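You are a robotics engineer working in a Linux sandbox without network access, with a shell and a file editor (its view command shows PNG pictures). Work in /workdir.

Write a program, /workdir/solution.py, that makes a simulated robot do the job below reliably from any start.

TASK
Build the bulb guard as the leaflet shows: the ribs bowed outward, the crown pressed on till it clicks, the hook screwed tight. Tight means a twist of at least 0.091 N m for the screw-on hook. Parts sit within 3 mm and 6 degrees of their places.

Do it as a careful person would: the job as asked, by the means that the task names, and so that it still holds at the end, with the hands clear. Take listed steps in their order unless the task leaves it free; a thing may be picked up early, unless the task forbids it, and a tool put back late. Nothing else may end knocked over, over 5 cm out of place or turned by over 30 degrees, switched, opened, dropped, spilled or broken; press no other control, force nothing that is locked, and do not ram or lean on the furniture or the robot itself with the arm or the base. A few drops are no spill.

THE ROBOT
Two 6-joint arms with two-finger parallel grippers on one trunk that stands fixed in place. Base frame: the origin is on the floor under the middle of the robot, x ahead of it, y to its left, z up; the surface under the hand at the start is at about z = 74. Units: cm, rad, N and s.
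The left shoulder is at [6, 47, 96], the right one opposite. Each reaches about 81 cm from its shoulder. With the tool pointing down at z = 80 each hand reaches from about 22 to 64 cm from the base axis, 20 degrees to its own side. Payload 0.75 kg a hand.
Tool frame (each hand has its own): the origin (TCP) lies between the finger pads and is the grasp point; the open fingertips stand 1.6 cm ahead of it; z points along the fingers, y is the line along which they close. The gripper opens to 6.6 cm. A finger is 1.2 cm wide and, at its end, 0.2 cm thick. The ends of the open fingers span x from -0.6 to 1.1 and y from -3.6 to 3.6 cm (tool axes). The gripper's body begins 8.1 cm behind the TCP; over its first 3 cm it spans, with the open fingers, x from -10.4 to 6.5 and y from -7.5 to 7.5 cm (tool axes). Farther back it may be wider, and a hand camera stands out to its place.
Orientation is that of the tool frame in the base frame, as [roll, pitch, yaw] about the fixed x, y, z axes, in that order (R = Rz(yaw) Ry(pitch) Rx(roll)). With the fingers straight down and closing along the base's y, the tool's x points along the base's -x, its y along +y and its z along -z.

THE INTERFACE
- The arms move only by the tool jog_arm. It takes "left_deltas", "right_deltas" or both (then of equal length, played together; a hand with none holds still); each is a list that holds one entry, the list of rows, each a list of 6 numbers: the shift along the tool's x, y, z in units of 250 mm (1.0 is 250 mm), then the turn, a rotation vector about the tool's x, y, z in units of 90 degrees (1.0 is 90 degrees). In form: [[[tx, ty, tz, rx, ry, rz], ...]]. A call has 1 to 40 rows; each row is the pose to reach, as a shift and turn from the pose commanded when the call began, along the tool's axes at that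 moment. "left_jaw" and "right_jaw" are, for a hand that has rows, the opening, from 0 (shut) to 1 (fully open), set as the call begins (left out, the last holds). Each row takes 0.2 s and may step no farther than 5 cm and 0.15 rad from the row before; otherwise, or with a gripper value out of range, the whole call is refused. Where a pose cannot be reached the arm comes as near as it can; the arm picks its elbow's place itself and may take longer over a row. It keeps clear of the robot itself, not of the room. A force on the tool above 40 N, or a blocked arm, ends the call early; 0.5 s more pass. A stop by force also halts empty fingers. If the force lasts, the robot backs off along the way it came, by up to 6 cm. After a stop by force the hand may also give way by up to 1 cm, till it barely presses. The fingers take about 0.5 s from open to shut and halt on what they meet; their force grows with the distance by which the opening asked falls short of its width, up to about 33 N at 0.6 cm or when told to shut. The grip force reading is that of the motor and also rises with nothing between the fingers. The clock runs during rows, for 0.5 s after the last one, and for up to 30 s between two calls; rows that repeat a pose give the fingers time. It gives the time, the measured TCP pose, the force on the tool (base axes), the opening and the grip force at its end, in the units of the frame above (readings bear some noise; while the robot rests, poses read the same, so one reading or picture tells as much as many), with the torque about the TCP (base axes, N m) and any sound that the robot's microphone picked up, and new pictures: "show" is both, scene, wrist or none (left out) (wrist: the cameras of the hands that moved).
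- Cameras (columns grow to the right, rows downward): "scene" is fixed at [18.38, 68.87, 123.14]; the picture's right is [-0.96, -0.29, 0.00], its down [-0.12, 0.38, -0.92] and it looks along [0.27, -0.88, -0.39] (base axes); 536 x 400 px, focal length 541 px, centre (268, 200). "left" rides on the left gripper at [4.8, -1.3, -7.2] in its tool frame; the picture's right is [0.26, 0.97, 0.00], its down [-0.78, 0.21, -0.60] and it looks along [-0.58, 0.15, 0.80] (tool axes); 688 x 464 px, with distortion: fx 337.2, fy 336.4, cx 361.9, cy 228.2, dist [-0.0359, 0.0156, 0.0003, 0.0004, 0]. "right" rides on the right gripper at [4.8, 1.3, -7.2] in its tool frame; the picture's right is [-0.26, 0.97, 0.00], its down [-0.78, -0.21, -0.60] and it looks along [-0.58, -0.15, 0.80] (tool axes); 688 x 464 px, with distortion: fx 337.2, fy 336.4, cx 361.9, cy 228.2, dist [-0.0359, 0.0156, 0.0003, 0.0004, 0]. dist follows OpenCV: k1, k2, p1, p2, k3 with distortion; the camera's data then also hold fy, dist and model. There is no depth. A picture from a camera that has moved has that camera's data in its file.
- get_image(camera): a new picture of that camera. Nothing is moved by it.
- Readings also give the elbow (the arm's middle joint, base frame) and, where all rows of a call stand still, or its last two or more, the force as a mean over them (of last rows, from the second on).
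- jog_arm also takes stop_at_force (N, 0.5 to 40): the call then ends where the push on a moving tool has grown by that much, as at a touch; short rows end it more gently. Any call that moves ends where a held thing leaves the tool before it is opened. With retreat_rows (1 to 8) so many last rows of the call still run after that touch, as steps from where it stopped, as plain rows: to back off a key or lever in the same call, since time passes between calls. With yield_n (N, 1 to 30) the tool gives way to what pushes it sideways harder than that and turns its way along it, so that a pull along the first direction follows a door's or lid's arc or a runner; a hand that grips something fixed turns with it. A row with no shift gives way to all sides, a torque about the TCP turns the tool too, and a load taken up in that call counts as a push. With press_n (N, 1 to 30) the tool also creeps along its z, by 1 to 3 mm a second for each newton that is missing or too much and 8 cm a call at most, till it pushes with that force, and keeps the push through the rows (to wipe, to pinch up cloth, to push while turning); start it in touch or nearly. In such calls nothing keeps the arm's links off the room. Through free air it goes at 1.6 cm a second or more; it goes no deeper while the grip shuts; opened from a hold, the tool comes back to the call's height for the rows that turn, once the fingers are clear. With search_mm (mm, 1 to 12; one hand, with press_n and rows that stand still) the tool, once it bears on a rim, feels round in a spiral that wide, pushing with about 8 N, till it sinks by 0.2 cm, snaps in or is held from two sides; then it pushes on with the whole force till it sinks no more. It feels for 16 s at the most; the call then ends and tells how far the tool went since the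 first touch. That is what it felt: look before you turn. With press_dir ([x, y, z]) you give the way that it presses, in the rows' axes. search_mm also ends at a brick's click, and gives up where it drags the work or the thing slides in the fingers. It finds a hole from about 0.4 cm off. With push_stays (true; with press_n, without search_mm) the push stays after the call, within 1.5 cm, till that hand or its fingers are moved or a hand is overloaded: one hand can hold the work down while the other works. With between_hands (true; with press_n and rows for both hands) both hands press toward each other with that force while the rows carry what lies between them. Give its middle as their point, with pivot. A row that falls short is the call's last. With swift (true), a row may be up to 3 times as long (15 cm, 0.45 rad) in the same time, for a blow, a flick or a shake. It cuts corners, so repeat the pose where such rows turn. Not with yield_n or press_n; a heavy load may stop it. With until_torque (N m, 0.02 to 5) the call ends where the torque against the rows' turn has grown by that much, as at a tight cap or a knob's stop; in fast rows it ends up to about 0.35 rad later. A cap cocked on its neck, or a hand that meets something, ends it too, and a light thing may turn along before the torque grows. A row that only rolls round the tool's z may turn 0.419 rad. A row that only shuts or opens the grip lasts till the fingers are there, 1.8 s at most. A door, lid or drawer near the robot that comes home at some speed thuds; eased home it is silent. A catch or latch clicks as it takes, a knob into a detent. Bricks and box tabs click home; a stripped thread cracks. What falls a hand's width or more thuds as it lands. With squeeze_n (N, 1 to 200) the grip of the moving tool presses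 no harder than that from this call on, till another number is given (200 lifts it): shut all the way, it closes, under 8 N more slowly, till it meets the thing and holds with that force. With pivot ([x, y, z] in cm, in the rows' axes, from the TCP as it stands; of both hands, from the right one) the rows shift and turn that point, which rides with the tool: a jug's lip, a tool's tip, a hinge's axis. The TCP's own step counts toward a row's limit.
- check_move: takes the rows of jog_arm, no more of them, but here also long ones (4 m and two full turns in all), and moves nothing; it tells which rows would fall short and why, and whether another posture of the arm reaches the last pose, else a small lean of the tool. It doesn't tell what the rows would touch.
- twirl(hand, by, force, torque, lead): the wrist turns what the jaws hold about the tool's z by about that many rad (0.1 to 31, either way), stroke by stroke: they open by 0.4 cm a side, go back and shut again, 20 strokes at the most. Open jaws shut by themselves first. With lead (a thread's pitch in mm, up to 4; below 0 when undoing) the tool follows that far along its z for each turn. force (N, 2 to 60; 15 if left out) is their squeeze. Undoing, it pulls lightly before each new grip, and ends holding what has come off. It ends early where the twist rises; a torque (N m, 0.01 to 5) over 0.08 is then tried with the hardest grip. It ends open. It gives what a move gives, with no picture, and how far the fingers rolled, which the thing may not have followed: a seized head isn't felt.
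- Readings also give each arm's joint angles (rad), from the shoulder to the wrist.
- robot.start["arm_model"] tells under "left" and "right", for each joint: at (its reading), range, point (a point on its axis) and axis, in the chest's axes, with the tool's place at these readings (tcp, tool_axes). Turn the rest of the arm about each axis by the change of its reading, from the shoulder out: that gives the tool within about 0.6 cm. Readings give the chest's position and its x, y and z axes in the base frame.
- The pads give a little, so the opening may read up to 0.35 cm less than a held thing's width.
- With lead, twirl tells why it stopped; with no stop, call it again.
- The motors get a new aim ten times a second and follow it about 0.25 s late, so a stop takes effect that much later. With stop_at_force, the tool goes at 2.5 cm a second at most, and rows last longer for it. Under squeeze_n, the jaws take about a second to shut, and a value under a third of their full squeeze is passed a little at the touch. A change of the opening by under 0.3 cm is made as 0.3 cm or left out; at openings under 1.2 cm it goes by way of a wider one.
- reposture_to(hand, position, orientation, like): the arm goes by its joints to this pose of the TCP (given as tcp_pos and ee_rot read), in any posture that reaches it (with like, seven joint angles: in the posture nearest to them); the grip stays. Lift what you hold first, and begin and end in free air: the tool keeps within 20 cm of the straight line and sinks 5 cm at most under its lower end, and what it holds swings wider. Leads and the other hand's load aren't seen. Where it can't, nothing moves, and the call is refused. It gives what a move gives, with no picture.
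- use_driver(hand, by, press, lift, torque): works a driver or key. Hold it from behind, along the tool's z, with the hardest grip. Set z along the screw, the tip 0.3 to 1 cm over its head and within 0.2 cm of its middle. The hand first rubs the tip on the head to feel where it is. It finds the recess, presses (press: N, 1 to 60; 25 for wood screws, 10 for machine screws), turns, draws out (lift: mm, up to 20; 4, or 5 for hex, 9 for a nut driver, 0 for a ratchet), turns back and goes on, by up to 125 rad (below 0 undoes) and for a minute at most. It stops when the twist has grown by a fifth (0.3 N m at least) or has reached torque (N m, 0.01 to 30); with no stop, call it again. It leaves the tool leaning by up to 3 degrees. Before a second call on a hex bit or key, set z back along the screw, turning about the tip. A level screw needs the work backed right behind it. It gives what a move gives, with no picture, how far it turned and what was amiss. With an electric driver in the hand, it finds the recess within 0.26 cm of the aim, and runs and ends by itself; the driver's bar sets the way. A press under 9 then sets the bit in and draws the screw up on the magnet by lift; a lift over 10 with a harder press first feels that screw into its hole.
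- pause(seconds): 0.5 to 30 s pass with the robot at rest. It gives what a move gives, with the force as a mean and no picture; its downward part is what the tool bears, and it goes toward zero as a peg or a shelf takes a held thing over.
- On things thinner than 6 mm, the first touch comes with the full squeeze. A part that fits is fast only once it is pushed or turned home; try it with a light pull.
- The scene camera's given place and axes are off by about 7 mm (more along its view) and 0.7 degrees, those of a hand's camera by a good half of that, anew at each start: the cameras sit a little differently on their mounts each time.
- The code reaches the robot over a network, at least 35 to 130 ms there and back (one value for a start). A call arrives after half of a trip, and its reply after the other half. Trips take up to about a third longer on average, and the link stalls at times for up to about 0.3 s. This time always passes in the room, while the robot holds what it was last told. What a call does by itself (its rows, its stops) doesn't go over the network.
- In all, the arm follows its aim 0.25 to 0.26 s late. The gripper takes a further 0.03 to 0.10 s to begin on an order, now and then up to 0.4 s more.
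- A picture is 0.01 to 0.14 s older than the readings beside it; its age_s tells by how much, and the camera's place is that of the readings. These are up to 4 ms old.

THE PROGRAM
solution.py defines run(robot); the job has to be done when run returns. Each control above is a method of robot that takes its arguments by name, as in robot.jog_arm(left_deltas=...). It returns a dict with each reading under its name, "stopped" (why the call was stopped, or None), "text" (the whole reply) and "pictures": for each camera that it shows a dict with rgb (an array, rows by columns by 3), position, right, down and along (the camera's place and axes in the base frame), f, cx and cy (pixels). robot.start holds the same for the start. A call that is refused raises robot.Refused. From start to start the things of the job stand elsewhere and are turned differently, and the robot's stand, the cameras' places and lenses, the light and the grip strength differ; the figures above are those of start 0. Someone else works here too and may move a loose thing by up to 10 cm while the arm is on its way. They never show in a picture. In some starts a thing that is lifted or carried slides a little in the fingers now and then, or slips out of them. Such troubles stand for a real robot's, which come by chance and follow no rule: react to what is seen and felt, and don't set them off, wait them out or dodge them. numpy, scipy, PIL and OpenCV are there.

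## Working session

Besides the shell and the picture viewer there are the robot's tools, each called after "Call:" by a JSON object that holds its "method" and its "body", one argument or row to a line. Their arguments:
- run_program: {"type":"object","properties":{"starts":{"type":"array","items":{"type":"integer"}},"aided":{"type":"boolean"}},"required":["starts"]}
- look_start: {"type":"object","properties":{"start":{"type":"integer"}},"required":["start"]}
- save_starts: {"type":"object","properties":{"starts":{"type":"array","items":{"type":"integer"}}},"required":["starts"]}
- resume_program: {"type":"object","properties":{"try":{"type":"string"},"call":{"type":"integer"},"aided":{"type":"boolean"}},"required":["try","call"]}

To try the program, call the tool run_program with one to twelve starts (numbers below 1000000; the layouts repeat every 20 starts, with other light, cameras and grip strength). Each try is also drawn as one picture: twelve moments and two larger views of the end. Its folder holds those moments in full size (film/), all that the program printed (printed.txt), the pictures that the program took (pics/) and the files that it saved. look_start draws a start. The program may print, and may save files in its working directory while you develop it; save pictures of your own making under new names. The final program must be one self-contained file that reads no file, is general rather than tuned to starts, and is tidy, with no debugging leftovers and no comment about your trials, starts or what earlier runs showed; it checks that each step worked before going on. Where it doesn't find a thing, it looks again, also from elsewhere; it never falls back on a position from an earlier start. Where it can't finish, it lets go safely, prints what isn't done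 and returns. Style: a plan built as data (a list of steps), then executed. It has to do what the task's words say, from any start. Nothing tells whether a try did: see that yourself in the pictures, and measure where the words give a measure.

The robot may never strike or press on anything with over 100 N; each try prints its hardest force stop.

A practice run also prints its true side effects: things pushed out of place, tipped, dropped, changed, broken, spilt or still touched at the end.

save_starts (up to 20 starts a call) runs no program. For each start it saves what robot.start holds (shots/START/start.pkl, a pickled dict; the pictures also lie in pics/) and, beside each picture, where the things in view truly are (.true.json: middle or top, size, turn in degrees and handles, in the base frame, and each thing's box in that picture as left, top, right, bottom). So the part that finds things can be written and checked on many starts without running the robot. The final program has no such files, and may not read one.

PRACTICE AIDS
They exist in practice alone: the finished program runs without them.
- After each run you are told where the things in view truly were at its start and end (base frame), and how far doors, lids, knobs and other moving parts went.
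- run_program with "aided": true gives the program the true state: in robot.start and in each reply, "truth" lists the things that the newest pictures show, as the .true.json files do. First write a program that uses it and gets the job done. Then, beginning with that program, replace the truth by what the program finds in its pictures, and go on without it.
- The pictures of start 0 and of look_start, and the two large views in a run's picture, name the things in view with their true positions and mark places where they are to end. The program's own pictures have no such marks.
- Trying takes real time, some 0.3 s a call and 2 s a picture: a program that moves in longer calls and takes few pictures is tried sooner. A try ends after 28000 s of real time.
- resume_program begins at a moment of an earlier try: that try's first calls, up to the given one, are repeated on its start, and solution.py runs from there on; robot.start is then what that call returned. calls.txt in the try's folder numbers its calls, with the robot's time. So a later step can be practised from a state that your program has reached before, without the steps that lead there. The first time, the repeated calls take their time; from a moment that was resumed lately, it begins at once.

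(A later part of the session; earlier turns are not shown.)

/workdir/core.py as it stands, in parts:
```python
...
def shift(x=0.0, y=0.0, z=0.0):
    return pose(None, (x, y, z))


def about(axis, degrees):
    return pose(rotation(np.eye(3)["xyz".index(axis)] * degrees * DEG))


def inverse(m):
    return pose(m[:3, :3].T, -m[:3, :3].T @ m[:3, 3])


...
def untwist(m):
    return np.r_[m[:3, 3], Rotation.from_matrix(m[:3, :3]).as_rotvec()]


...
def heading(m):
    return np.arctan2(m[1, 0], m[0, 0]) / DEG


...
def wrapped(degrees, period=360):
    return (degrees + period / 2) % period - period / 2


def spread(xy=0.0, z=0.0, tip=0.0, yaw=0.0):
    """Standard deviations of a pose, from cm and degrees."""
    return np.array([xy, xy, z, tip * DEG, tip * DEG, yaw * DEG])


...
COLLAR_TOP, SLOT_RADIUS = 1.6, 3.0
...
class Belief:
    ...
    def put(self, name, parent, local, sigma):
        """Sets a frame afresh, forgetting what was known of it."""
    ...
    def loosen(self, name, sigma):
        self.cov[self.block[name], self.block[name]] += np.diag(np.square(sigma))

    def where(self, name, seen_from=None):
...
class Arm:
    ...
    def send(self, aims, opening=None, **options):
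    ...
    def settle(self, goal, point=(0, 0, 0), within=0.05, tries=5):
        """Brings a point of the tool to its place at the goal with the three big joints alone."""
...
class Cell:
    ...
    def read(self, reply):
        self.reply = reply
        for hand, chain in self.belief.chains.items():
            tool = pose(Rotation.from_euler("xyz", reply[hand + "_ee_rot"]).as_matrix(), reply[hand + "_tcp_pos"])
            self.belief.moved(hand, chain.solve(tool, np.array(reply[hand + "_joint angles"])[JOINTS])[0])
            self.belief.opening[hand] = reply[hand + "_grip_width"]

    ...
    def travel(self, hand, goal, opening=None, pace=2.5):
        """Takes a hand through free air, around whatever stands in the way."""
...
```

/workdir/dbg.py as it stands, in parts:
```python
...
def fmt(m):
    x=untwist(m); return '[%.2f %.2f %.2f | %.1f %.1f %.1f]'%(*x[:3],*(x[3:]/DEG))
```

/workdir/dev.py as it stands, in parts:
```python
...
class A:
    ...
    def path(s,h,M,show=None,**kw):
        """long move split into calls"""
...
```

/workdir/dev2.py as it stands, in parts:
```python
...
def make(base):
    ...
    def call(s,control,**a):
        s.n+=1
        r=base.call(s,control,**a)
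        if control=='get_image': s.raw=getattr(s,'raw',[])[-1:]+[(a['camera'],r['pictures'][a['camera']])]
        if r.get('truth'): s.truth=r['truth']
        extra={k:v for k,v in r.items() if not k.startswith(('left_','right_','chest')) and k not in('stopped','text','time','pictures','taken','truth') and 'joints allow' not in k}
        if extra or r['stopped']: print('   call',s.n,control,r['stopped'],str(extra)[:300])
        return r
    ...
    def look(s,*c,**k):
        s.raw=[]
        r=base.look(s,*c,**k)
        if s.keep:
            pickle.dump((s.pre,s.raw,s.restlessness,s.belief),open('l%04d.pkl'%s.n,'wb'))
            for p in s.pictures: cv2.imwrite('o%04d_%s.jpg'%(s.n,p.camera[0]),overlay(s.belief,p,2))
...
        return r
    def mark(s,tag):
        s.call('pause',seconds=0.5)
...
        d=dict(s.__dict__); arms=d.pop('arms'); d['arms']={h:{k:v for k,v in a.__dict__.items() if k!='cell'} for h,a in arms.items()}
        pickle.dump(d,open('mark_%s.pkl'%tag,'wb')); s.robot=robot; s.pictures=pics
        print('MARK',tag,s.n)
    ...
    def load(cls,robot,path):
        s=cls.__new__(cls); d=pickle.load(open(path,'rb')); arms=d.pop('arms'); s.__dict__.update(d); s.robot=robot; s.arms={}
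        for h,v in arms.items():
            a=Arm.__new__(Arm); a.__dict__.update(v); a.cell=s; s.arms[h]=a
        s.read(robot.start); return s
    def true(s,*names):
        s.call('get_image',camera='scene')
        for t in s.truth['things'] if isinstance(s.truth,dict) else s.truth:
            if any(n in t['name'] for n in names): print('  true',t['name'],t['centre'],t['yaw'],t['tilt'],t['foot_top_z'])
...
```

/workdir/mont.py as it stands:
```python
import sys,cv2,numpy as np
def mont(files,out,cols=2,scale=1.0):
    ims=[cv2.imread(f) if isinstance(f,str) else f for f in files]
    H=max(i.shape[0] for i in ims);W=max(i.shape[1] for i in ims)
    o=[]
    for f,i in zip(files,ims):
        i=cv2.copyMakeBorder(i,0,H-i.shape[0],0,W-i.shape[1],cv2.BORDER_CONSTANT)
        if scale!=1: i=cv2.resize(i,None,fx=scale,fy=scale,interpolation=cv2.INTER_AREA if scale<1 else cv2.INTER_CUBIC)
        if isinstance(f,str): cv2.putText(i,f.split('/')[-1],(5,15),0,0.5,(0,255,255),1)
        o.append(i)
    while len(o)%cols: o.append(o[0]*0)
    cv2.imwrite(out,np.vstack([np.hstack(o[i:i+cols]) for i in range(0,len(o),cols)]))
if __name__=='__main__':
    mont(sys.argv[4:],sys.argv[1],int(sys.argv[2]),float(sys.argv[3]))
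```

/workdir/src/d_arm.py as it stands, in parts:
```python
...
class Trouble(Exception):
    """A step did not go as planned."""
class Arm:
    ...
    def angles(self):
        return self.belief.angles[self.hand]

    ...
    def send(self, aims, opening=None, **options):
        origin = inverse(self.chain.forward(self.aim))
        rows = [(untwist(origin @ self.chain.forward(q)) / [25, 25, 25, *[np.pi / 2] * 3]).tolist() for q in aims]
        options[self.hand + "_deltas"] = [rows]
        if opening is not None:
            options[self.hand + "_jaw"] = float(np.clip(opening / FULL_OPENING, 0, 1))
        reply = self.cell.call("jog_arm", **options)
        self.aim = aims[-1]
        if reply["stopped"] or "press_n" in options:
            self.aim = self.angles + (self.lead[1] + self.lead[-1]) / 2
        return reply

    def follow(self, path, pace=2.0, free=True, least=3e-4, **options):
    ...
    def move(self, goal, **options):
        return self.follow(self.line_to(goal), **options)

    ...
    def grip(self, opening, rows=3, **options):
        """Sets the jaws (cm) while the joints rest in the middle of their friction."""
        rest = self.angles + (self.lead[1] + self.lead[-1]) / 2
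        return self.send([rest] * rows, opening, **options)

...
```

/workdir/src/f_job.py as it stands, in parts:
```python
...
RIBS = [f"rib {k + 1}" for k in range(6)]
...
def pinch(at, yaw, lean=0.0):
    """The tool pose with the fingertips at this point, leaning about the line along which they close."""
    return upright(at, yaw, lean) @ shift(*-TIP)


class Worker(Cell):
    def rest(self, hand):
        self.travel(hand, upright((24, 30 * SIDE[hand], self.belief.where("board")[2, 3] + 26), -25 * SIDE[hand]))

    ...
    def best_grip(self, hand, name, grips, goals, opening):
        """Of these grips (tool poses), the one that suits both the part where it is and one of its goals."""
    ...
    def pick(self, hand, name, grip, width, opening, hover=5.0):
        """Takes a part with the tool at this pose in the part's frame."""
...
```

```bash
cd /workdir && cat src/f_job.py dev2.py solution.py zoom.py dbg.py build.py rp.sh
```

```text
# ---------------------------------------------------------------- handling parts

SIDE = {"left": 1, "right": -1}
LOOSE = ("collar", "crown", "hoop", "bush", "hook")
RIBS = [f"rib {k + 1}" for k in range(6)]
IN_HAND = spread(0.02, 0.03, 0.3, 0.3)
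FREE = np.inf


def pinch(at, yaw, lean=0.0):
    """The tool pose with the fingertips at this point, leaning about the line along which they close."""
    return upright(at, yaw, lean) @ shift(*-TIP)


class Worker(Cell):
    def rest(self, hand):
        self.travel(hand, upright((24, 30 * SIDE[hand], self.belief.where("board")[2, 3] + 26), -25 * SIDE[hand]))

    def survey(self):
        """Finds the jig board, and with it how each arm's readings differ from the truth."""
        belief = self.belief
        for hand, arm in self.arms.items():
            arm.reposture(arm.joints_for(upright((30, 24 * SIDE[hand], 109))))
        for hand, arm in self.arms.items():
            arm.follow([arm.joints_for(upright((37, 22 * SIDE[hand], 107), 0, -20))], pace=3, opening=FULL_OPENING)
            picture = self.picture(hand)
            belief.fit([picture], without=belief.things(), rough=[([hand], 30)])
            if hand == "left":
                belief.put("board", None, np.eye(4), spread())
                stances = [shift(z=76) @ about("z", yaw) for yaw in range(-15, 16, 3)]
                place = belief.scan(picture, "board", stances, np.arange(30, 62.0), np.arange(-25, 26.0))[0][1]
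                belief.put("board", None, place, spread(4, 1, 0, 5))
                belief.put("holders", "board", np.eye(4), spread())
                for name, (x, y) in zip(RIBS, HOLDERS):
                    belief.put(name, "board", shift(x, y) @ about("y", 3.2), spread(0.03, 0.02, 1, 1))
            if agreement(belief.fit([picture], rough=[(belief.things(), 50)])) < 0.6:
                raise Trouble("the jig board was not found")
        for hand, y in (("left", 12), ("right", -12), ("left", 22), ("right", -22), ("left", 2), ("right", -2)):
            self.view(hand, apply(belief.where("board"), (0, y, 0)), 34)
            self.look(hand)
            for name in LOOSE:
                if name not in belief.things():
                    self.spot(name)
            self.rest(hand)
            if hand == "right" and all(name in belief.things() for name in LOOSE):
                return
        raise Trouble("parts are missing")

    def view(self, hand, target, distance, steeps=(80, 65, 50), sides=(0, 30, -30, 60, -60)):
        """Brings a hand's camera to where it sees this point ahead of its fingertips."""
        arm, room = self.arms[hand], self.obstacles(hand)
        aim = self.mounts[hand] @ about("x", 17)
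        outward = np.arctan2(*(target - arm.chain.points[0])[1::-1]) / DEG
        for steep, side in itertools.product(steeps, sides):
            camera = shift(*target) @ about("z", outward + side - 90) @ about("x", -90 - steep) @ shift(z=-distance)
            goal = camera @ about("z", 180) @ inverse(aim)
            if arm.joints_for(goal) is not None and room.clearance(goal, arm.opening) > 3:
                return self.travel(hand, goal)
        raise Trouble(f"the {hand} camera cannot see {np.round(target)}")

    def best_grip(self, hand, name, grips, goals, opening):
        """Of these grips (tool poses), the one that suits both the part where it is and one of its goals."""
        arm, room, here = self.arms[hand], self.obstacles(hand, [name]), self.belief.where(name)

        def worth(tool):
            q = arm.joints_for(shift(z=2.5) @ tool)
            if q is None:
                return -np.inf
            body = min(room.for_body(shift(z=z) @ tool) for z in (0, 3))
            fingers = room.for_fingers(tool, opening)
            if body < 0.8 or fingers < 0.15:
                return -np.inf
            return min(body, 4) + 3 * min(fingers, 1) + min(arm.room(q), 2.5) - 0.3 * abs(q[5])

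        ranked = sorted(((worth(tool) - cost, k) for k, (tool, cost) in enumerate(grips)), reverse=True)
        best = (-np.inf, None, None)
        for at_start, k in ranked:
            if at_start + 9.5 <= best[0] or np.isinf(at_start):
                break
            for goal in goals:
                total = at_start + worth(goal @ inverse(here) @ grips[k][0])
                if total > best[0]:
                    best = (total, inverse(here) @ grips[k][0], goal)
        if best[1] is None:
            raise Trouble(f"the {hand} hand has no grip on the {name}")
        return best[1:]

    def pick(self, hand, name, grip, width, opening, hover=5.0):
        """Takes a part with the tool at this pose in the part's frame."""
        arm, belief = self.arms[hand], self.belief
        for height in (hover, 2.4, 0.0):
            goal = shift(z=height) @ belief.where(name) @ grip
            if height == hover:
                while arm.joints_for(goal) is None and goal[2, 3] > (belief.where(name) @ grip)[2, 3] + 2.5:
                    goal = shift(z=-1) @ goal
                self.travel(hand, goal, opening)
            else:
                arm.move(goal, pace=1.0)
                arm.settle(goal, TIP, 0.15, 3)
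            if not self.look(hand).get(name, height == 0):
                raise Trouble(f"the {name} is not where it was")
        arm.settle(belief.where(name) @ grip, TIP, 0.15, 3)
        arm.grip(0.0, rows=5)
        if abs(arm.opening - width + 0.12) > 0.3:
            raise Trouble(f"the {hand} hand did not get the {name} (opening {arm.opening} cm)")
        belief.attach(name, hand, spread(0.15, 0.05, 2, 2))
        self.restlessness[name] = IN_HAND
import sys,pickle,os,json
from dbg import *
import core
np.set_printoptions(precision=2,suppress=True,linewidth=200)
def make(base):
  class Dev(base):
    n=0; keep=True; verbose=True
    def call(s,control,**a):
        s.n+=1
        r=base.call(s,control,**a)
        if control=='get_image': s.raw=getattr(s,'raw',[])[-1:]+[(a['camera'],r['pictures'][a['camera']])]
        if r.get('truth'): s.truth=r['truth']
        extra={k:v for k,v in r.items() if not k.startswith(('left_','right_','chest')) and k not in('stopped','text','time','pictures','taken','truth') and 'joints allow' not in k}
        if extra or r['stopped']: print('   call',s.n,control,r['stopped'],str(extra)[:300])
        return r
    def picture(s,c):
        p=base.picture(s,c); s.pre=pickle.dumps(s.belief); return p
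    def look(s,*c,**k):
        s.raw=[]
        r=base.look(s,*c,**k)
        if s.keep:
            pickle.dump((s.pre,s.raw,s.restlessness,s.belief),open('l%04d.pkl'%s.n,'wb'))
            for p in s.pictures: cv2.imwrite('o%04d_%s.jpg'%(s.n,p.camera[0]),overlay(s.belief,p,2))
        if s.verbose and min([v[0] for v in s.seen.values() if v[1]>=12]+[1])<0.55: print('look',s.n,c,' '.join('%s:%.0f/%d'%(n.replace(' ',''),v[0]*100,v[1]) for n,v in s.seen.items() if v[0]<0.6 and v[1]>=12))
        return r
    def mark(s,tag):
        s.call('pause',seconds=0.5)
        robot,pics=s.robot,s.pictures; s.robot=None; s.pictures=[]; s.raw=[]
        d=dict(s.__dict__); arms=d.pop('arms'); d['arms']={h:{k:v for k,v in a.__dict__.items() if k!='cell'} for h,a in arms.items()}
        pickle.dump(d,open('mark_%s.pkl'%tag,'wb')); s.robot=robot; s.pictures=pics
        print('MARK',tag,s.n)
    @classmethod
    def load(cls,robot,path):
        s=cls.__new__(cls); d=pickle.load(open(path,'rb')); arms=d.pop('arms'); s.__dict__.update(d); s.robot=robot; s.arms={}
        for h,v in arms.items():
            a=Arm.__new__(Arm); a.__dict__.update(v); a.cell=s; s.arms[h]=a
        s.read(robot.start); return s
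    def true(s,*names):
        s.call('get_image',camera='scene')
        for t in s.truth['things'] if isinstance(s.truth,dict) else s.truth:
            if any(n in t['name'] for n in names): print('  true',t['name'],t['centre'],t['yaw'],t['tilt'],t['foot_top_z'])
  return Dev

def replay(path,base=None):
    """a worker that stands just before a logged look"""
    pre,raw,rest,post=pickle.load(open(path,'rb'))
    base=base or Worker
    w=base.__new__(base); w.belief=pickle.loads(pre); w.restlessness=rest; w.post=post; w.cams=[c for c,_ in raw]
    pics={c:Picture(p,c+' camera') for c,p in raw}; w.picture=lambda c:pics[c]; w.pictures=list(pics.values())
    return w
import sys; sys.path.insert(0,'/workdir')
from dev2 import *
def run(robot):
    w=make(Worker).load(robot,'/workdir/runs/014_start2/mark_bush.pkl'); b=w.belief; h='left'; a=w.arms[h]; n='rib 1'
    k=min(range(6),key=lambda k:abs(wrapped(heading(b.where('collar'))+60*k-30)))
    slot=lambda z: b.where('collar')@about('z',60*k)@shift(3.0,0,z)
    grips=[(b.where(n)@pinch((.48,0,12.45),yaw,0),0) for yaw in(90,-90)]
    g,goal=w.best_grip(h,n,grips,[slot(.4)],2.2)
    print(fmt(b.where(n,'board')))
    w.pick(h,n,g,.45,2.2,hover=4); print(a.opening,w.reply['left_grip_force'],fmt(b.where(n,h)))
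    a.move(b.where(n)@shift(z=3.2)@b.where(h,n),pace=.7); w.look(h); print(fmt(b.where(n,h)),b.doubt(n,h)*[10,10,10,57,57,57])
    tool=lambda z: slot(z)@b.where(h,n)
    rel=lambda: fmt(inverse(slot(1.6))@b.where(n))
    w.travel(h,tool(3.6)); w.look(h); print(rel())
    a.move(tool(2.4),pace=1); w.look(h); print(rel(),b.doubt(n,'collar')*[10,10,10,57,57,57],fmt(b.where(n,h)))
    w.mark('hover')
    foot=b.where(n,h)[:3,3]
    for i in range(10):
        a.settle(tool(1.85),foot,0.06,4); w.look(h); print('hover',rel())
        a.move(tool(1.25),pace=0.3,free=False); w.look(h); print('down',rel(),w.reply['left_ft_force'])
        if b.where(n,'collar')[2,3]<1.42: break
    w.true('collar'); w.mark('in')
import sys
from dev2 import *
from mont import mont
# zoom.py name zoom half files...
name,z,half=sys.argv[1],float(sys.argv[2]),int(sys.argv[3]);out=[]
for f in sys.argv[4:]:
    w=replay(f);b=w.post;p=w.pictures[-1]
    x,y=p.pixels(b.where(name,p.camera)[:3,3]).astype(int); cr=(int(np.clip(x-half,0,688-2*half)),int(np.clip(y-half*.7,0,464-2*half)),2*half,2*half)
    out.append(overlay(b,p,z,cr))
mont(out,'my/a.png',max(1,int(1700//(2*half*z))),1)
from core import *
COL={WOOD:(255,0,255),BLOCK:(0,255,255),ORANGE:(0,255,0),GREY:(255,0,0),BLACK:(0,255,255),FINGER:(255,255,0),HOLE:(0,255,255),INK:(0,0,255)}
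def overlay(b,pic,z=1,crop=None,without=()):
    im=cv2.resize((255*np.clip(pic.rgb/255.,0,1)**0.8).astype(np.uint8),None,fx=z,fy=z,interpolation=cv2.INTER_CUBIC)
    for n,o in b.outlines(pic,without).items():
        for p,c in zip(o['pixel'],o['paint']): cv2.circle(im,tuple(np.round(((p+0.5)*z-0.5)*8).astype(int).tolist()),5 if z<2 else 8,COL[c],-1,cv2.LINE_AA,3)
    if crop: x,y,w,h=crop; im=im[int(y*z):int((y+h)*z),int(x*z):int((x+w)*z)]
    return im[...,::-1].copy()
def sup(s): return {k:(round(float(a),2),n) for k,(a,n) in s.items()}
def fmt(m):
    x=untwist(m); return '[%.2f %.2f %.2f | %.1f %.1f %.1f]'%(*x[:3],*(x[3:]/DEG))
import glob
src='\n\n'.join(open(f).read() for f in sorted(glob.glob('/workdir/src/*.py')))
open('/workdir/core.py','w').write(src)
#!/bin/bash
# show printed output of the newest run(s)
cd /workdir; n=$(ls runs | tail -1 | cut -c1-3); for d in runs/${n}_*; do echo == $d; cat $d/printed.txt | cut -c1-${1:-220}; done
```

```bash
cd /workdir && cat runs/015_start2/printed.txt | cut -c1-200; ls runs/015_start2 | head -80; python3 zoom.py 'rib 1' 3 90 runs/015_start2/l00{77,79,81,87,89}.pkl
```

```text
[-6.00 20.52 0.00 | -0.2 3.1 0.1]
0.42 33.0 [0.43 -0.47 14.09 | -127.4 -127.0 0.0]
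[0.21 -0.69 14.10 | -126.7 -127.1 -1.2] [0.53 0.4  0.65 0.23 0.28 0.8 ]
[-0.05 0.41 1.77 | 0.3 0.1 0.0]
[0.00 0.33 0.51 | 0.7 -0.1 0.1] [0.39 0.34 0.67 0.2  0.21 0.64] [0.20 -0.74 14.14 | -126.6 -127.0 -1.6]
MARK hover 82
hover [0.04 0.21 -0.02 | 0.9 0.2 0.1]
down [0.04 -0.07 -0.22 | -0.1 0.1 0.2] [5.3, -6.4, 2.4]
  true guard collar [32.1, 0.6, 76.9] -88.0 0 [76.1, 77.7]
MARK in 91
calls.txt
film
film.png
l0070.pkl
l0072.pkl
l0074.pkl
l0077.pkl
l0079.pkl
l0081.pkl
l0087.pkl
l0089.pkl
mark_hover.pkl
mark_in.pkl
o0070_l.jpg
o0072_l.jpg
o0074_l.jpg
o0077_l.jpg
o0079_l.jpg
o0081_l.jpg
o0087_l.jpg
o0089_l.jpg
pics
printed.txt
solution.py
```

View /workdir/my/a.png

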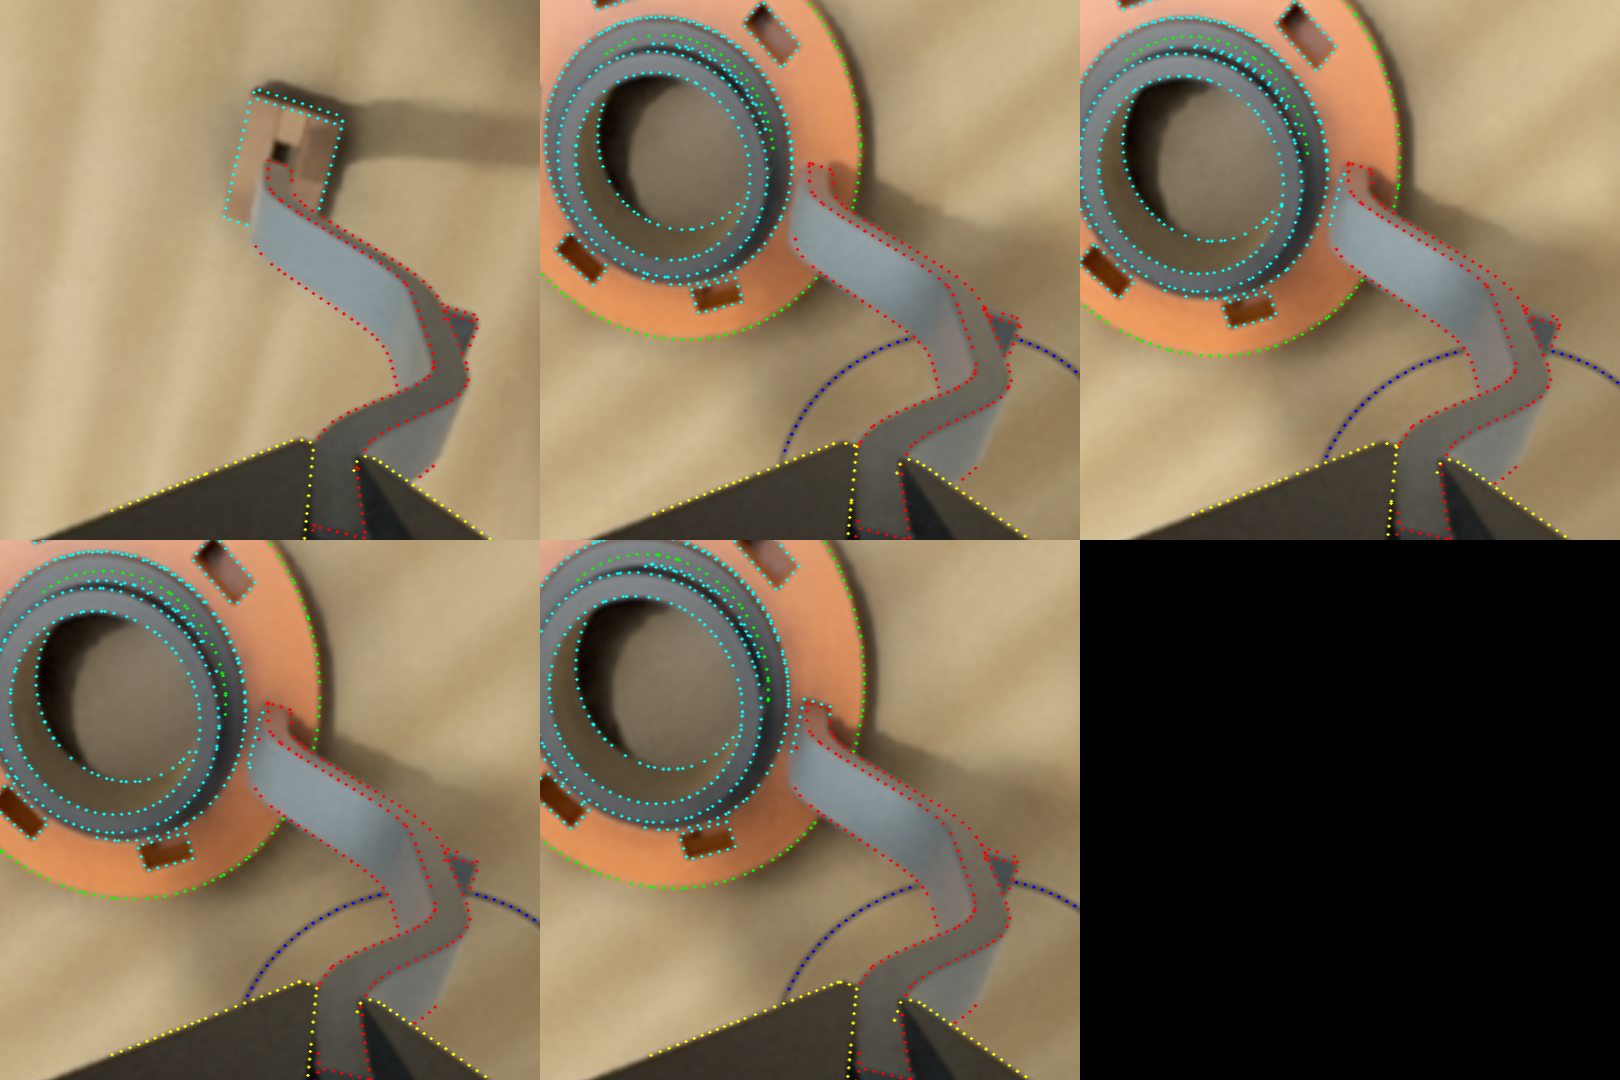

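View /workdir/runs/015_start2/o0087_l.jpg

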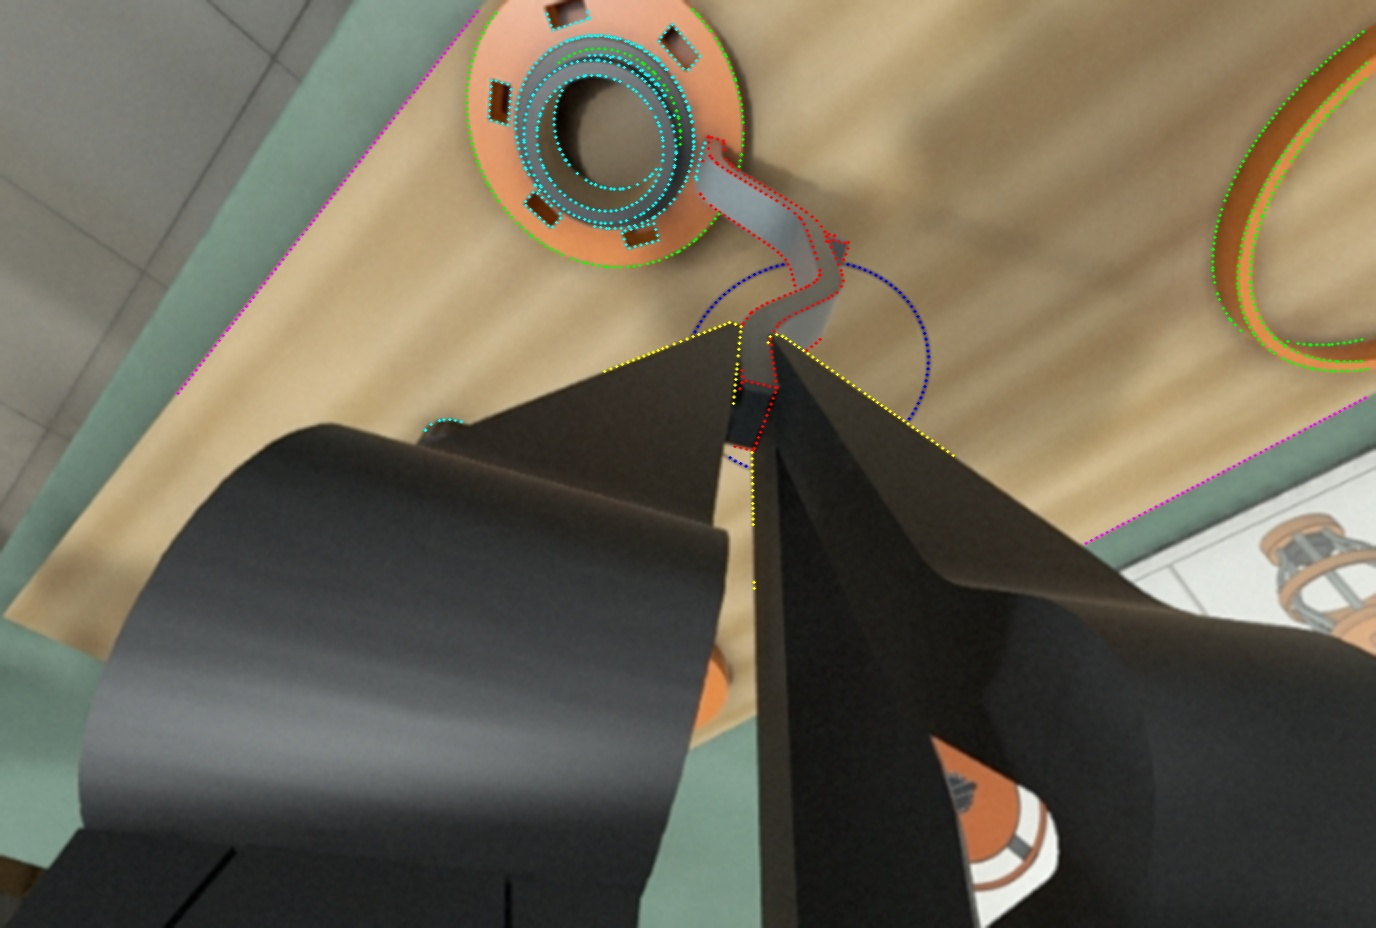

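```bash
cd /workdir && cat > solution.py <<'EOF'
import sys; sys.path.insert(0,'/workdir')
from dev2 import *
def run(robot):
    w=make(Worker).load(robot,'/workdir/runs/015_start2/mark_hover.pkl'); b=w.belief; h='left'; a=w.arms[h]; n='rib 1'
    k=min(range(6),key=lambda k:abs(wrapped(heading(b.where('collar'))+60*k-30)))
    slot=lambda z: b.where('collar')@about('z',60*k)@shift(3.0,0,z)
    tool=lambda z: slot(z)@b.where(h,n)
    rel=lambda: fmt(inverse(slot(1.6))@b.where(n))
    foot=b.where(n,h)[:3,3]
    w.look(h); print('start',rel()); w.true('collar','rib')
    a.settle(tool(2.0),foot,0.06,4); print('pre',rel()); w.look(h); print('hover',rel())
    t0=w.reply['time']
    r=a.send([a.aim]*3,press_n=6,search_mm=3); print(r['text'][:1500]); print(rel())
    w.look(h); print('after',rel(),fmt(b.where('collar','board'))); w.true('collar','rib')
    w.call('get_image',camera='scene')
EOF
```

```text
(no output)
```

Call:
{"method": "resume_program", "body": {
  "try": "015_start2",
  "call": 82,
  "aided": true
}}

```text
start 2: the program ran to its end; ended at 154 s after 11 calls; force stops 0; side effects: guard rib1 is still touched; picture: runs/016_start2/film.png
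truly, at the start (base frame, cm): guard collar middle [43.1, -0.6, 76.9], turned -92.0 degrees; holder bush middle [36.0, 12.6, 77.3], turned -92.0 degrees; curved guard rib middle [39.4, 20.0, 82.9], turned -2.0 degrees; curved guard rib middle [39.6, 26.2, 82.9], turned -2.0 degrees; curved guard rib middle [39.8, 32.4, 82.9], turned -2.0 degrees; curved guard rib middle [37.2, -21.0, 82.9], turned -2.0 degrees; curved guard rib middle [37.0, -27.2, 82.9], turned -2.0 degrees; curved guard rib middle [36.9, -33.4, 82.9], turned -2.0 degrees; guard hoop middle [51.1, 18.1, 76.8], turned -92.0 degrees; guard crown middle [51.1, -17.9, 77.7], turned -92.0 degrees; screw-on hook middle [35.7, -13.0, 78.9], turned -92.0 degrees; bulb guard jig board middle [43.1, -0.6, 75.6], turned -92.0 degrees; bulb guard leaflet middle [73.3, 5.2, 87.3], turned -93.0 degrees
truly, at the end (base frame, cm): guard collar middle [32.1, 0.7, 76.9], turned -87.0 degrees; holder bush middle [32.1, 0.6, 77.7], turned 33.0 degrees; curved guard rib middle [35.9, 2.9, 83.2], turned 32.0 degrees; curved guard rib middle [37.2, -21.0, 82.9], turned -2.0 degrees; curved guard rib middle [37.0, -27.2, 82.9], turned -2.0 degrees; curved guard rib middle [36.9, -33.4, 82.9], turned -2.0 degrees; guard hoop middle [51.1, 18.1, 76.8], turned -92.0 degrees; guard crown middle [51.1, -17.9, 77.7], turned -92.0 degrees; screw-on hook middle [35.7, -13.0, 78.9], turned -92.0 degrees; bulb guard jig board middle [43.1, -0.6, 75.6], turned -92.0 degrees; bulb guard leaflet middle [73.3, 5.2, 87.3], turned -93.0 degrees
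start [-0.04 0.35 0.36 | 0.8 0.0 0.1]
  true guard collar [32.1, 0.7, 76.9] -88.0 0 [76.1, 77.7]
  true curved guard rib [35.6, 3.1, 85.0] 32.0 1 [78.1, 92.0]
  true curved guard rib [37.2, -21.0, 82.9] -2.0 3 [75.9, 89.9]
  true curved guard rib [37.0, -27.2, 82.9] -2.0 3 [75.9, 89.9]
  true curved guard rib [36.9, -33.4, 82.9] -2.0 3 [75.9, 89.9]
pre [0.01 -0.01 0.41 | 0.6 -0.0 0.1]
hover [0.01 0.07 0.38 | 0.7 -0.1 0.0]
   call 90 jog_arm stopped in row 3 (left hand): it sank and bears again, or is held from two sides; the commanded pose is now the measured one {'the left tool went since the first touch': [0.19, -0.21, -1.4], 'stopped in row 3 (left hand)': 'it sank and bears again, or is held from two sides; the commanded pose is now the measured one'}
time: 153.2
left_tcp_pos: [35.78, 2.83, 90.28]
left_ee_rot: [3.121, -0.042, 2.124]
left_ft_force: [-0.4, 1.8, -1.3]
left_mean force: [1.33, -1.7, 5.34]
left_wrist_torque: [-0.05, -0.07, 0.01]
left_grip_width: 0.42
left_grip_force: 32.5
left_joint angles: [0.986, 0.728, 0.0, 0.984, -0.023, 1.471, -0.031]
left_elbow: [19.5, 26.7, 114.49]
right_tcp_pos: [23.24, -29.49, 102.6]
right_ee_rot: [3.079, 0.006, -2.717]
right_ft_force: [0.5, 0.0, -0.4]
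right_mean force: [0.06, -0.02, -0.13]
right_wrist_torque: [-0.02, 0.01, 0.0]
right_grip_width: 6.6
right_grip_force: 0.1
right_joint angles: [0.747, -0.384, 0.0, 2.072, 0.058, 1.429, 0.314]
right_elbow: [1.8, -50.9, 125.99]
left joints allow a turn about the tool's z of: [2.967, -2.967]
the left tool went since the first touch: [0.19, -0.21, -1.4]
chest position: [-0.01, 0.0, 96.0]
chest axes: [[1.0, 0.0, 0.0], [0.0, 1.0, 0.0], [0.0, 0.0, 1.0]]
stopped in row 3 (left hand): it sank and bears again, or is held from two sides; the commanded pose is now the measured one
[0.02 -0.59 -1.50 | -0.9 0.0 0.0]
look 91 ('left',) rib1:28/93
after [0.08 -0.58 -1.51 | -0.8 -0.0 -0.3] [-11.05 1.00 0.00 | 0.0 -0.0 33.5]
  true guard collar [32.1, 0.7, 76.9] -87.0 0 [76.1, 77.7]
  true curved guard rib [35.9, 2.9, 83.2] 32.0 2 [76.3, 90.1]
  true curved guard rib [37.2, -21.0, 82.9] -2.0 3 [75.9, 89.9]
  true curved guard rib [37.0, -27.2, 82.9] -2.0 3 [75.9, 89.9]
  true curved guard rib [36.9, -33.4, 82.9] -2.0 3 [75.9, 89.9]
```

```bash
cd /workdir && ./rp.sh 400
```

```text
== runs/016_start2
start [-0.04 0.35 0.36 | 0.8 0.0 0.1]
  true guard collar [32.1, 0.7, 76.9] -88.0 0 [76.1, 77.7]
  true curved guard rib [35.6, 3.1, 85.0] 32.0 1 [78.1, 92.0]
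  true curved guard rib [37.2, -21.0, 82.9] -2.0 3 [75.9, 89.9]
  true curved guard rib [37.0, -27.2, 82.9] -2.0 3 [75.9, 89.9]
  true curved guard rib [36.9, -33.4, 82.9] -2.0 3 [75.9, 89.9]
pre [0.01 -0.01 0.41 | 0.6 -0.0 0.1]
hover [0.01 0.07 0.38 | 0.7 -0.1 0.0]
   call 90 jog_arm stopped in row 3 (left hand): it sank and bears again, or is held from two sides; the commanded pose is now the measured one {'the left tool went since the first touch': [0.19, -0.21, -1.4], 'stopped in row 3 (left hand)': 'it sank and bears again, or is held from two sides; the commanded pose is now the measured one'}
time: 153.2
left_tcp_pos: [35.78, 2.83, 90.28]
left_ee_rot: [3.121, -0.042, 2.124]
left_ft_force: [-0.4, 1.8, -1.3]
left_mean force: [1.33, -1.7, 5.34]
left_wrist_torque: [-0.05, -0.07, 0.01]
left_grip_width: 0.42
left_grip_force: 32.5
left_joint angles: [0.986, 0.728, 0.0, 0.984, -0.023, 1.471, -0.031]
left_elbow: [19.5, 26.7, 114.49]
right_tcp_pos: [23.24, -29.49, 102.6]
right_ee_rot: [3.079, 0.006, -2.717]
right_ft_force: [0.5, 0.0, -0.4]
right_mean force: [0.06, -0.02, -0.13]
right_wrist_torque: [-0.02, 0.01, 0.0]
right_grip_width: 6.6
right_grip_force: 0.1
right_joint angles: [0.747, -0.384, 0.0, 2.072, 0.058, 1.429, 0.314]
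right_elbow: [1.8, -50.9, 125.99]
left joints allow a turn about the tool's z of: [2.967, -2.967]
the left tool went since the first touch: [0.19, -0.21, -1.4]
chest position: [-0.01, 0.0, 96.0]
chest axes: [[1.0, 0.0, 0.0], [0.0, 1.0, 0.0], [0.0, 0.0, 1.0]]
stopped in row 3 (left hand): it sank and bears again, or is held from two sides; the commanded pose is now the measured one
[0.02 -0.59 -1.50 | -0.9 0.0 0.0]
look 91 ('left',) rib1:28/93
after [0.08 -0.58 -1.51 | -0.8 -0.0 -0.3] [-11.05 1.00 0.00 | 0.0 -0.0 33.5]
  true guard collar [32.1, 0.7, 76.9] -87.0 0 [76.1, 77.7]
  true curved guard rib [35.9, 2.9, 83.2] 32.0 2 [76.3, 90.1]
  true curved guard rib [37.2, -21.0, 82.9] -2.0 3 [75.9, 89.9]
  true curved guard rib [37.0, -27.2, 82.9] -2.0 3 [75.9, 89.9]
  true curved guard rib [36.9, -33.4, 82.9] -2.0 3 [75.9, 89.9]
```

View /workdir/runs/016_start2/o0091_l.jpg

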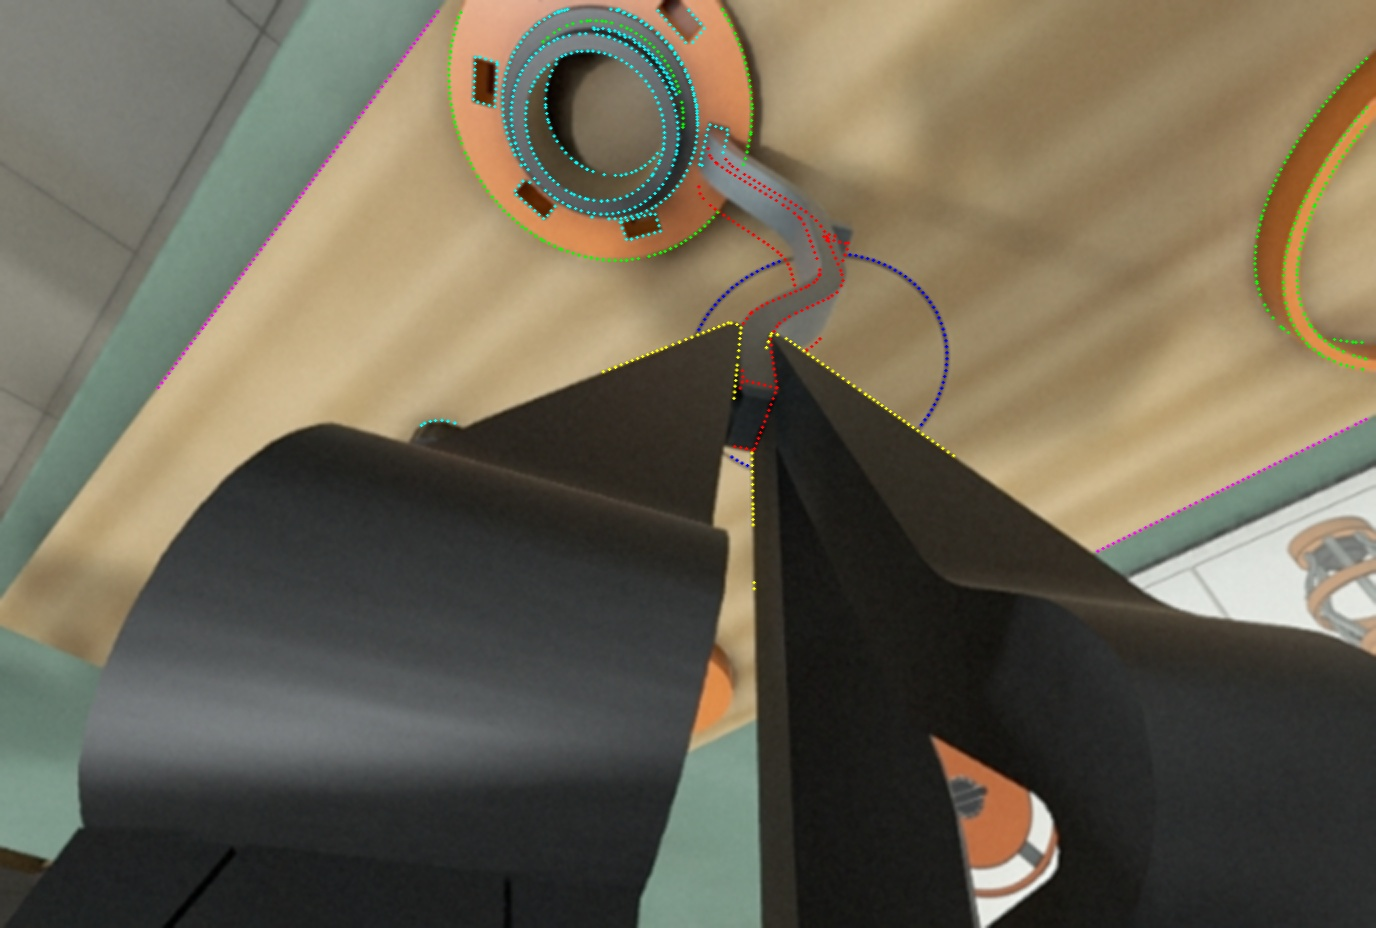

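```bash
cd /workdir && python3 - <<'EOF'
import re
p='src/d_arm.py'; s=open(p).read()
s=s.replace('''        if reply["stopped"] or "press_n" in options:
            self.aim = self.angles + (self.lead[1] + self.lead[-1]) / 2
        return reply
''','''        if reply["stopped"] or "press_n" in options:
            self.aim = self.angles.copy()
        return reply
''')
open(p,'w').write(s)
p='src/f_job.py'; s=open(p).read()
s+='''
    def bring(self, hand, name, place, heights):
        """Brings a held part to these heights over its place, looking at each of them."""
        arm, belief = self.arms[hand], self.belief
        for height in heights:
            goal = shift(z=height) @ place() @ belief.where(hand, name)
            if height == heights[0]:
                self.travel(hand, goal)
            else:
                arm.move(goal, pace=1.0)
                arm.settle(goal, belief.where(name, hand)[:3, 3], 0.1, 3)
            self.look(hand)

    def slot(self, azimuth):
        """The place of the rib whose slot faces this way, in the collar's frame."""
        turn = 60 * round((azimuth - heading(self.belief.where("collar"))) / 60)
        return about("z", turn) @ shift(SLOT_RADIUS, 0, RIB_SEAT)

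    def set_rib(self, hand, name, azimuth):
        arm, belief, slot = self.arms[hand], self.belief, self.slot(azimuth)

        def place():
            return belief.where("collar") @ slot

        grips = [(belief.where(name) @ pinch((0.48, 0, 12.45), yaw), 0) for yaw in (90, -90)]
        self.pick(hand, name, self.best_grip(hand, name, grips, [place()], 2.2)[0], 0.45, 2.2, hover=4)
        arm.move(belief.where(name) @ shift(z=3.2) @ belief.where(hand, name), pace=0.7)
        self.look(hand)
        self.bring(hand, name, place, (3.3, 2.1))
        for _ in range(5):
            arm.settle(shift(z=1.75) @ place() @ belief.where(hand, name), belief.where(name, hand)[:3, 3], 0.06, 5)
            print("pre", np.round(untwist(inverse(place()) @ belief.where(name))[:3], 2), end=" ")
            arm.send([arm.aim] * 3, press_n=6, search_mm=3)
            print("post", np.round(untwist(inverse(place()) @ belief.where(name))[:3], 2))
            if belief.where(name, "collar")[2, 3] < RIB_SEAT + 0.4:
                break
            belief.loosen(name, spread(0.5, 0.1, 2, 1))
            arm.move(shift(z=0.8) @ arm.tool, pace=0.5)
            self.look(hand)
        else:
            raise Trouble(f"{name} did not go into its slot")
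        arm.grip(2.0)
        self.restlessness.pop(name)
        belief.put(name, "collar", slot @ about("y", 3), spread(0.03, 0.03, 2, 1.5))
        belief.loosen("collar", spread(0.2, yaw=3))
        arm.move(shift(z=4) @ arm.tool, pace=1.0)
        self.look(hand)
'''
s=s.replace('FREE = np.inf','FREE = np.inf\nRIB_SEAT = 0.25')
open(p,'w').write(s)
EOF
python3 build.py
cat > solution.py <<'EOF'
import sys; sys.path.insert(0,'/workdir')
from dev2 import *
def run(robot):
    w=make(Worker).load(robot,'/workdir/runs/014_start2/mark_bush.pkl'); b=w.belief
    for h,names,azs in (('left',RIBS[:3],(30,90,150)),('right',RIBS[3:],(-30,-90,-150))):
        for n,az in zip(names,azs):
            w.set_rib(h,n,az); print(n,fmt(inverse(w.slot(az))@b.where(n,'collar')),w.seen.get(n),fmt(b.where('collar','board')))
        w.rest(h)
        w.mark(h)
EOF
sed -i "s/if extra or r\['stopped'\]: print('   call',s.n,control,r\['stopped'\],str(extra)\[:300\])/extra={k:v for k,v in extra.items() if not k.startswith('stopped')}\n        if extra or r['stopped']: print('   call',s.n,control,str(r['stopped']).replace('; the commanded pose is now the measured one','; c=m')[:200],str(extra)[:300])/" dev2.py; grep -n "c=m" dev2.py | cut -c1-80
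```

```text
15:        if extra or r['stopped']: print('   call',s.n,control,str(r['stopped'
```

Call:
{"method": "resume_program", "body": {
  "try": "014_start2",
  "call": 68
}}

```text
start 2: the program crashed; ended at 556 s after 188 calls; force stops 0; side effects: guard rib3 on the floor; guard rib5 is still touched; picture: runs/017_start2/film.png
truly, at the start (base frame, cm): guard collar middle [43.1, -0.6, 76.9], turned -92.0 degrees; holder bush middle [36.0, 12.6, 77.3], turned -92.0 degrees; curved guard rib middle [39.4, 20.0, 82.9], turned -2.0 degrees; curved guard rib middle [39.6, 26.2, 82.9], turned -2.0 degrees; curved guard rib middle [39.8, 32.4, 82.9], turned -2.0 degrees; curved guard rib middle [37.2, -21.0, 82.9], turned -2.0 degrees; curved guard rib middle [37.0, -27.2, 82.9], turned -2.0 degrees; curved guard rib middle [36.9, -33.4, 82.9], turned -2.0 degrees; guard hoop middle [51.1, 18.1, 76.8], turned -92.0 degrees; guard crown middle [51.1, -17.9, 77.7], turned -92.0 degrees; screw-on hook middle [35.7, -13.0, 78.9], turned -92.0 degrees; bulb guard jig board middle [43.1, -0.6, 75.6], turned -92.0 degrees; bulb guard leaflet middle [73.3, 5.2, 87.3], turned -93.0 degrees
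truly, at the end (base frame, cm): guard collar middle [33.6, 2.1, 76.9], turned -102.0 degrees; holder bush middle [33.7, 2.2, 77.7], turned 18.0 degrees; curved guard rib middle [38.0, 3.6, 83.1], turned 18.0 degrees; curved guard rib middle [12.7, 12.5, 5.1], turned -145.0 degrees; curved guard rib middle [19.9, 22.1, 0.5], turned -96.0 degrees; curved guard rib middle [40.5, -4.0, 77.6], turned 154.0 degrees; curved guard rib middle [34.7, -4.2, 85.4], turned -70.0 degrees; curved guard rib middle [36.9, -33.4, 82.9], turned -2.0 degrees; guard hoop middle [51.1, 18.1, 76.8], turned -92.0 degrees; guard crown middle [51.1, -17.9, 77.7], turned -92.0 degrees; screw-on hook middle [35.7, -13.0, 78.9], turned -92.0 degrees; bulb guard jig board middle [43.1, -0.6, 75.6], turned -92.0 degrees; bulb guard leaflet middle [73.3, 5.2, 87.3], turned -93.0 degrees
ib2:1/88 rib3:2/126 collar:5/148 bush:3/141
pre [-0.12 -0.2   1.2 ]    call 196 jog_arm None {'the right tool went since the first touch': [-0.05, 0.21, -0.25]}
post [-0.15  0.48 -0.61]
look 199 ('right',) rib1:0/47 rib2:0/67 rib3:2/117 rib4:11/91 collar:5/144 bush:2/152
rib 4 [0.00 -0.00 0.00 | -0.0 3.0 0.0] (np.float64(0.10989010989010989), 91) [-10.95 0.84 0.00 | 0.0 -0.0 32.9]
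look 201 ('right',) rib1:0/51 rib4:10/59 collar:0/15
look 203 ('right',) rib1:2/41 rib4:13/70 collar:0/21
look 206 ('right',) rib1:3/33 rib4:19/58 collar:6/16
look 211 ('right',) rib1:0/95 rib2:0/114 rib4:40/25 collar:6/142 bush:3/148
look 216 ('right',) rib1:1/89 rib2:0/119 rib4:32/31 collar:5/146 bush:5/139
pre [-0.18  0.13  2.37]    call 222 jog_arm stopped in row 3 (right hand): it sank and bears again, or is held from two sides; c=m {'the right tool went since the first touch': [-0.72, 0.28, -1.1]}
post [ 0.33 -1.07  1.31]
look 224 ('right',) rib1:4/28 rib2:0/126 rib3:0/53 rib4:40/25 collar:3/163 bush:3/131
pre [ 0.21 -0.1   1.42]    call 230 jog_arm None {'the right tool went since the first touch': [-0.12, 0.01, -0.18]}
post [ 0.25 -0.21  0.78]
look 232 ('right',) rib1:2/52 rib2:0/131 rib3:0/93 rib4:33/15 rib5:24/101 collar:5/172 bush:3/144
pre [ 0.03 -0.1   1.53]    call 238 jog_arm None {'the right tool went since the first touch': [-0.68, 0.55, -0.11]}
post [-1.35 -0.36  0.69]
look 240 ('right',) rib1:0/28 rib2:1/104 rib3:0/116 rib4:6/35 collar:2/144 bush:8/119
pre [-0.1  -0.06  1.83]    call 246 jog_arm None {'the right tool went since the first touch': [-0.67, -0.04, -0.57]}
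post [-0.61 -0.47  0.74]
look 248 ('right',) rib1:0/30 rib2:0/140 rib3:0/86 rib4:13/30 collar:29/175
pre [-0.22  0.12  1.71]    call 254 jog_arm None {'the right tool went since the first touch': [0.25, 0.03, -0.81]}
post [-0.83  0.63  0.46]
look 256 ('right',) rib1:12/98 rib2:0/95 rib4:8/63 rib5:53/126 collar:0/112 bush:6/109
Traceback (most recent call last):
  File "solution.py", line 7, in run
    w.set_rib(h,n,az); print(n,fmt(inverse(w.slot(az))@b.where(n,'collar')),w.seen.get(n),fmt(b.where('collar','board')))
    ~~~~~~~~~^^^^^^^^
  File "/workdir/core.py", line 1096, in set_rib
    raise Trouble(f"{name} did not go into its slot")
core.Trouble: rib 5 did not go into its slot
```

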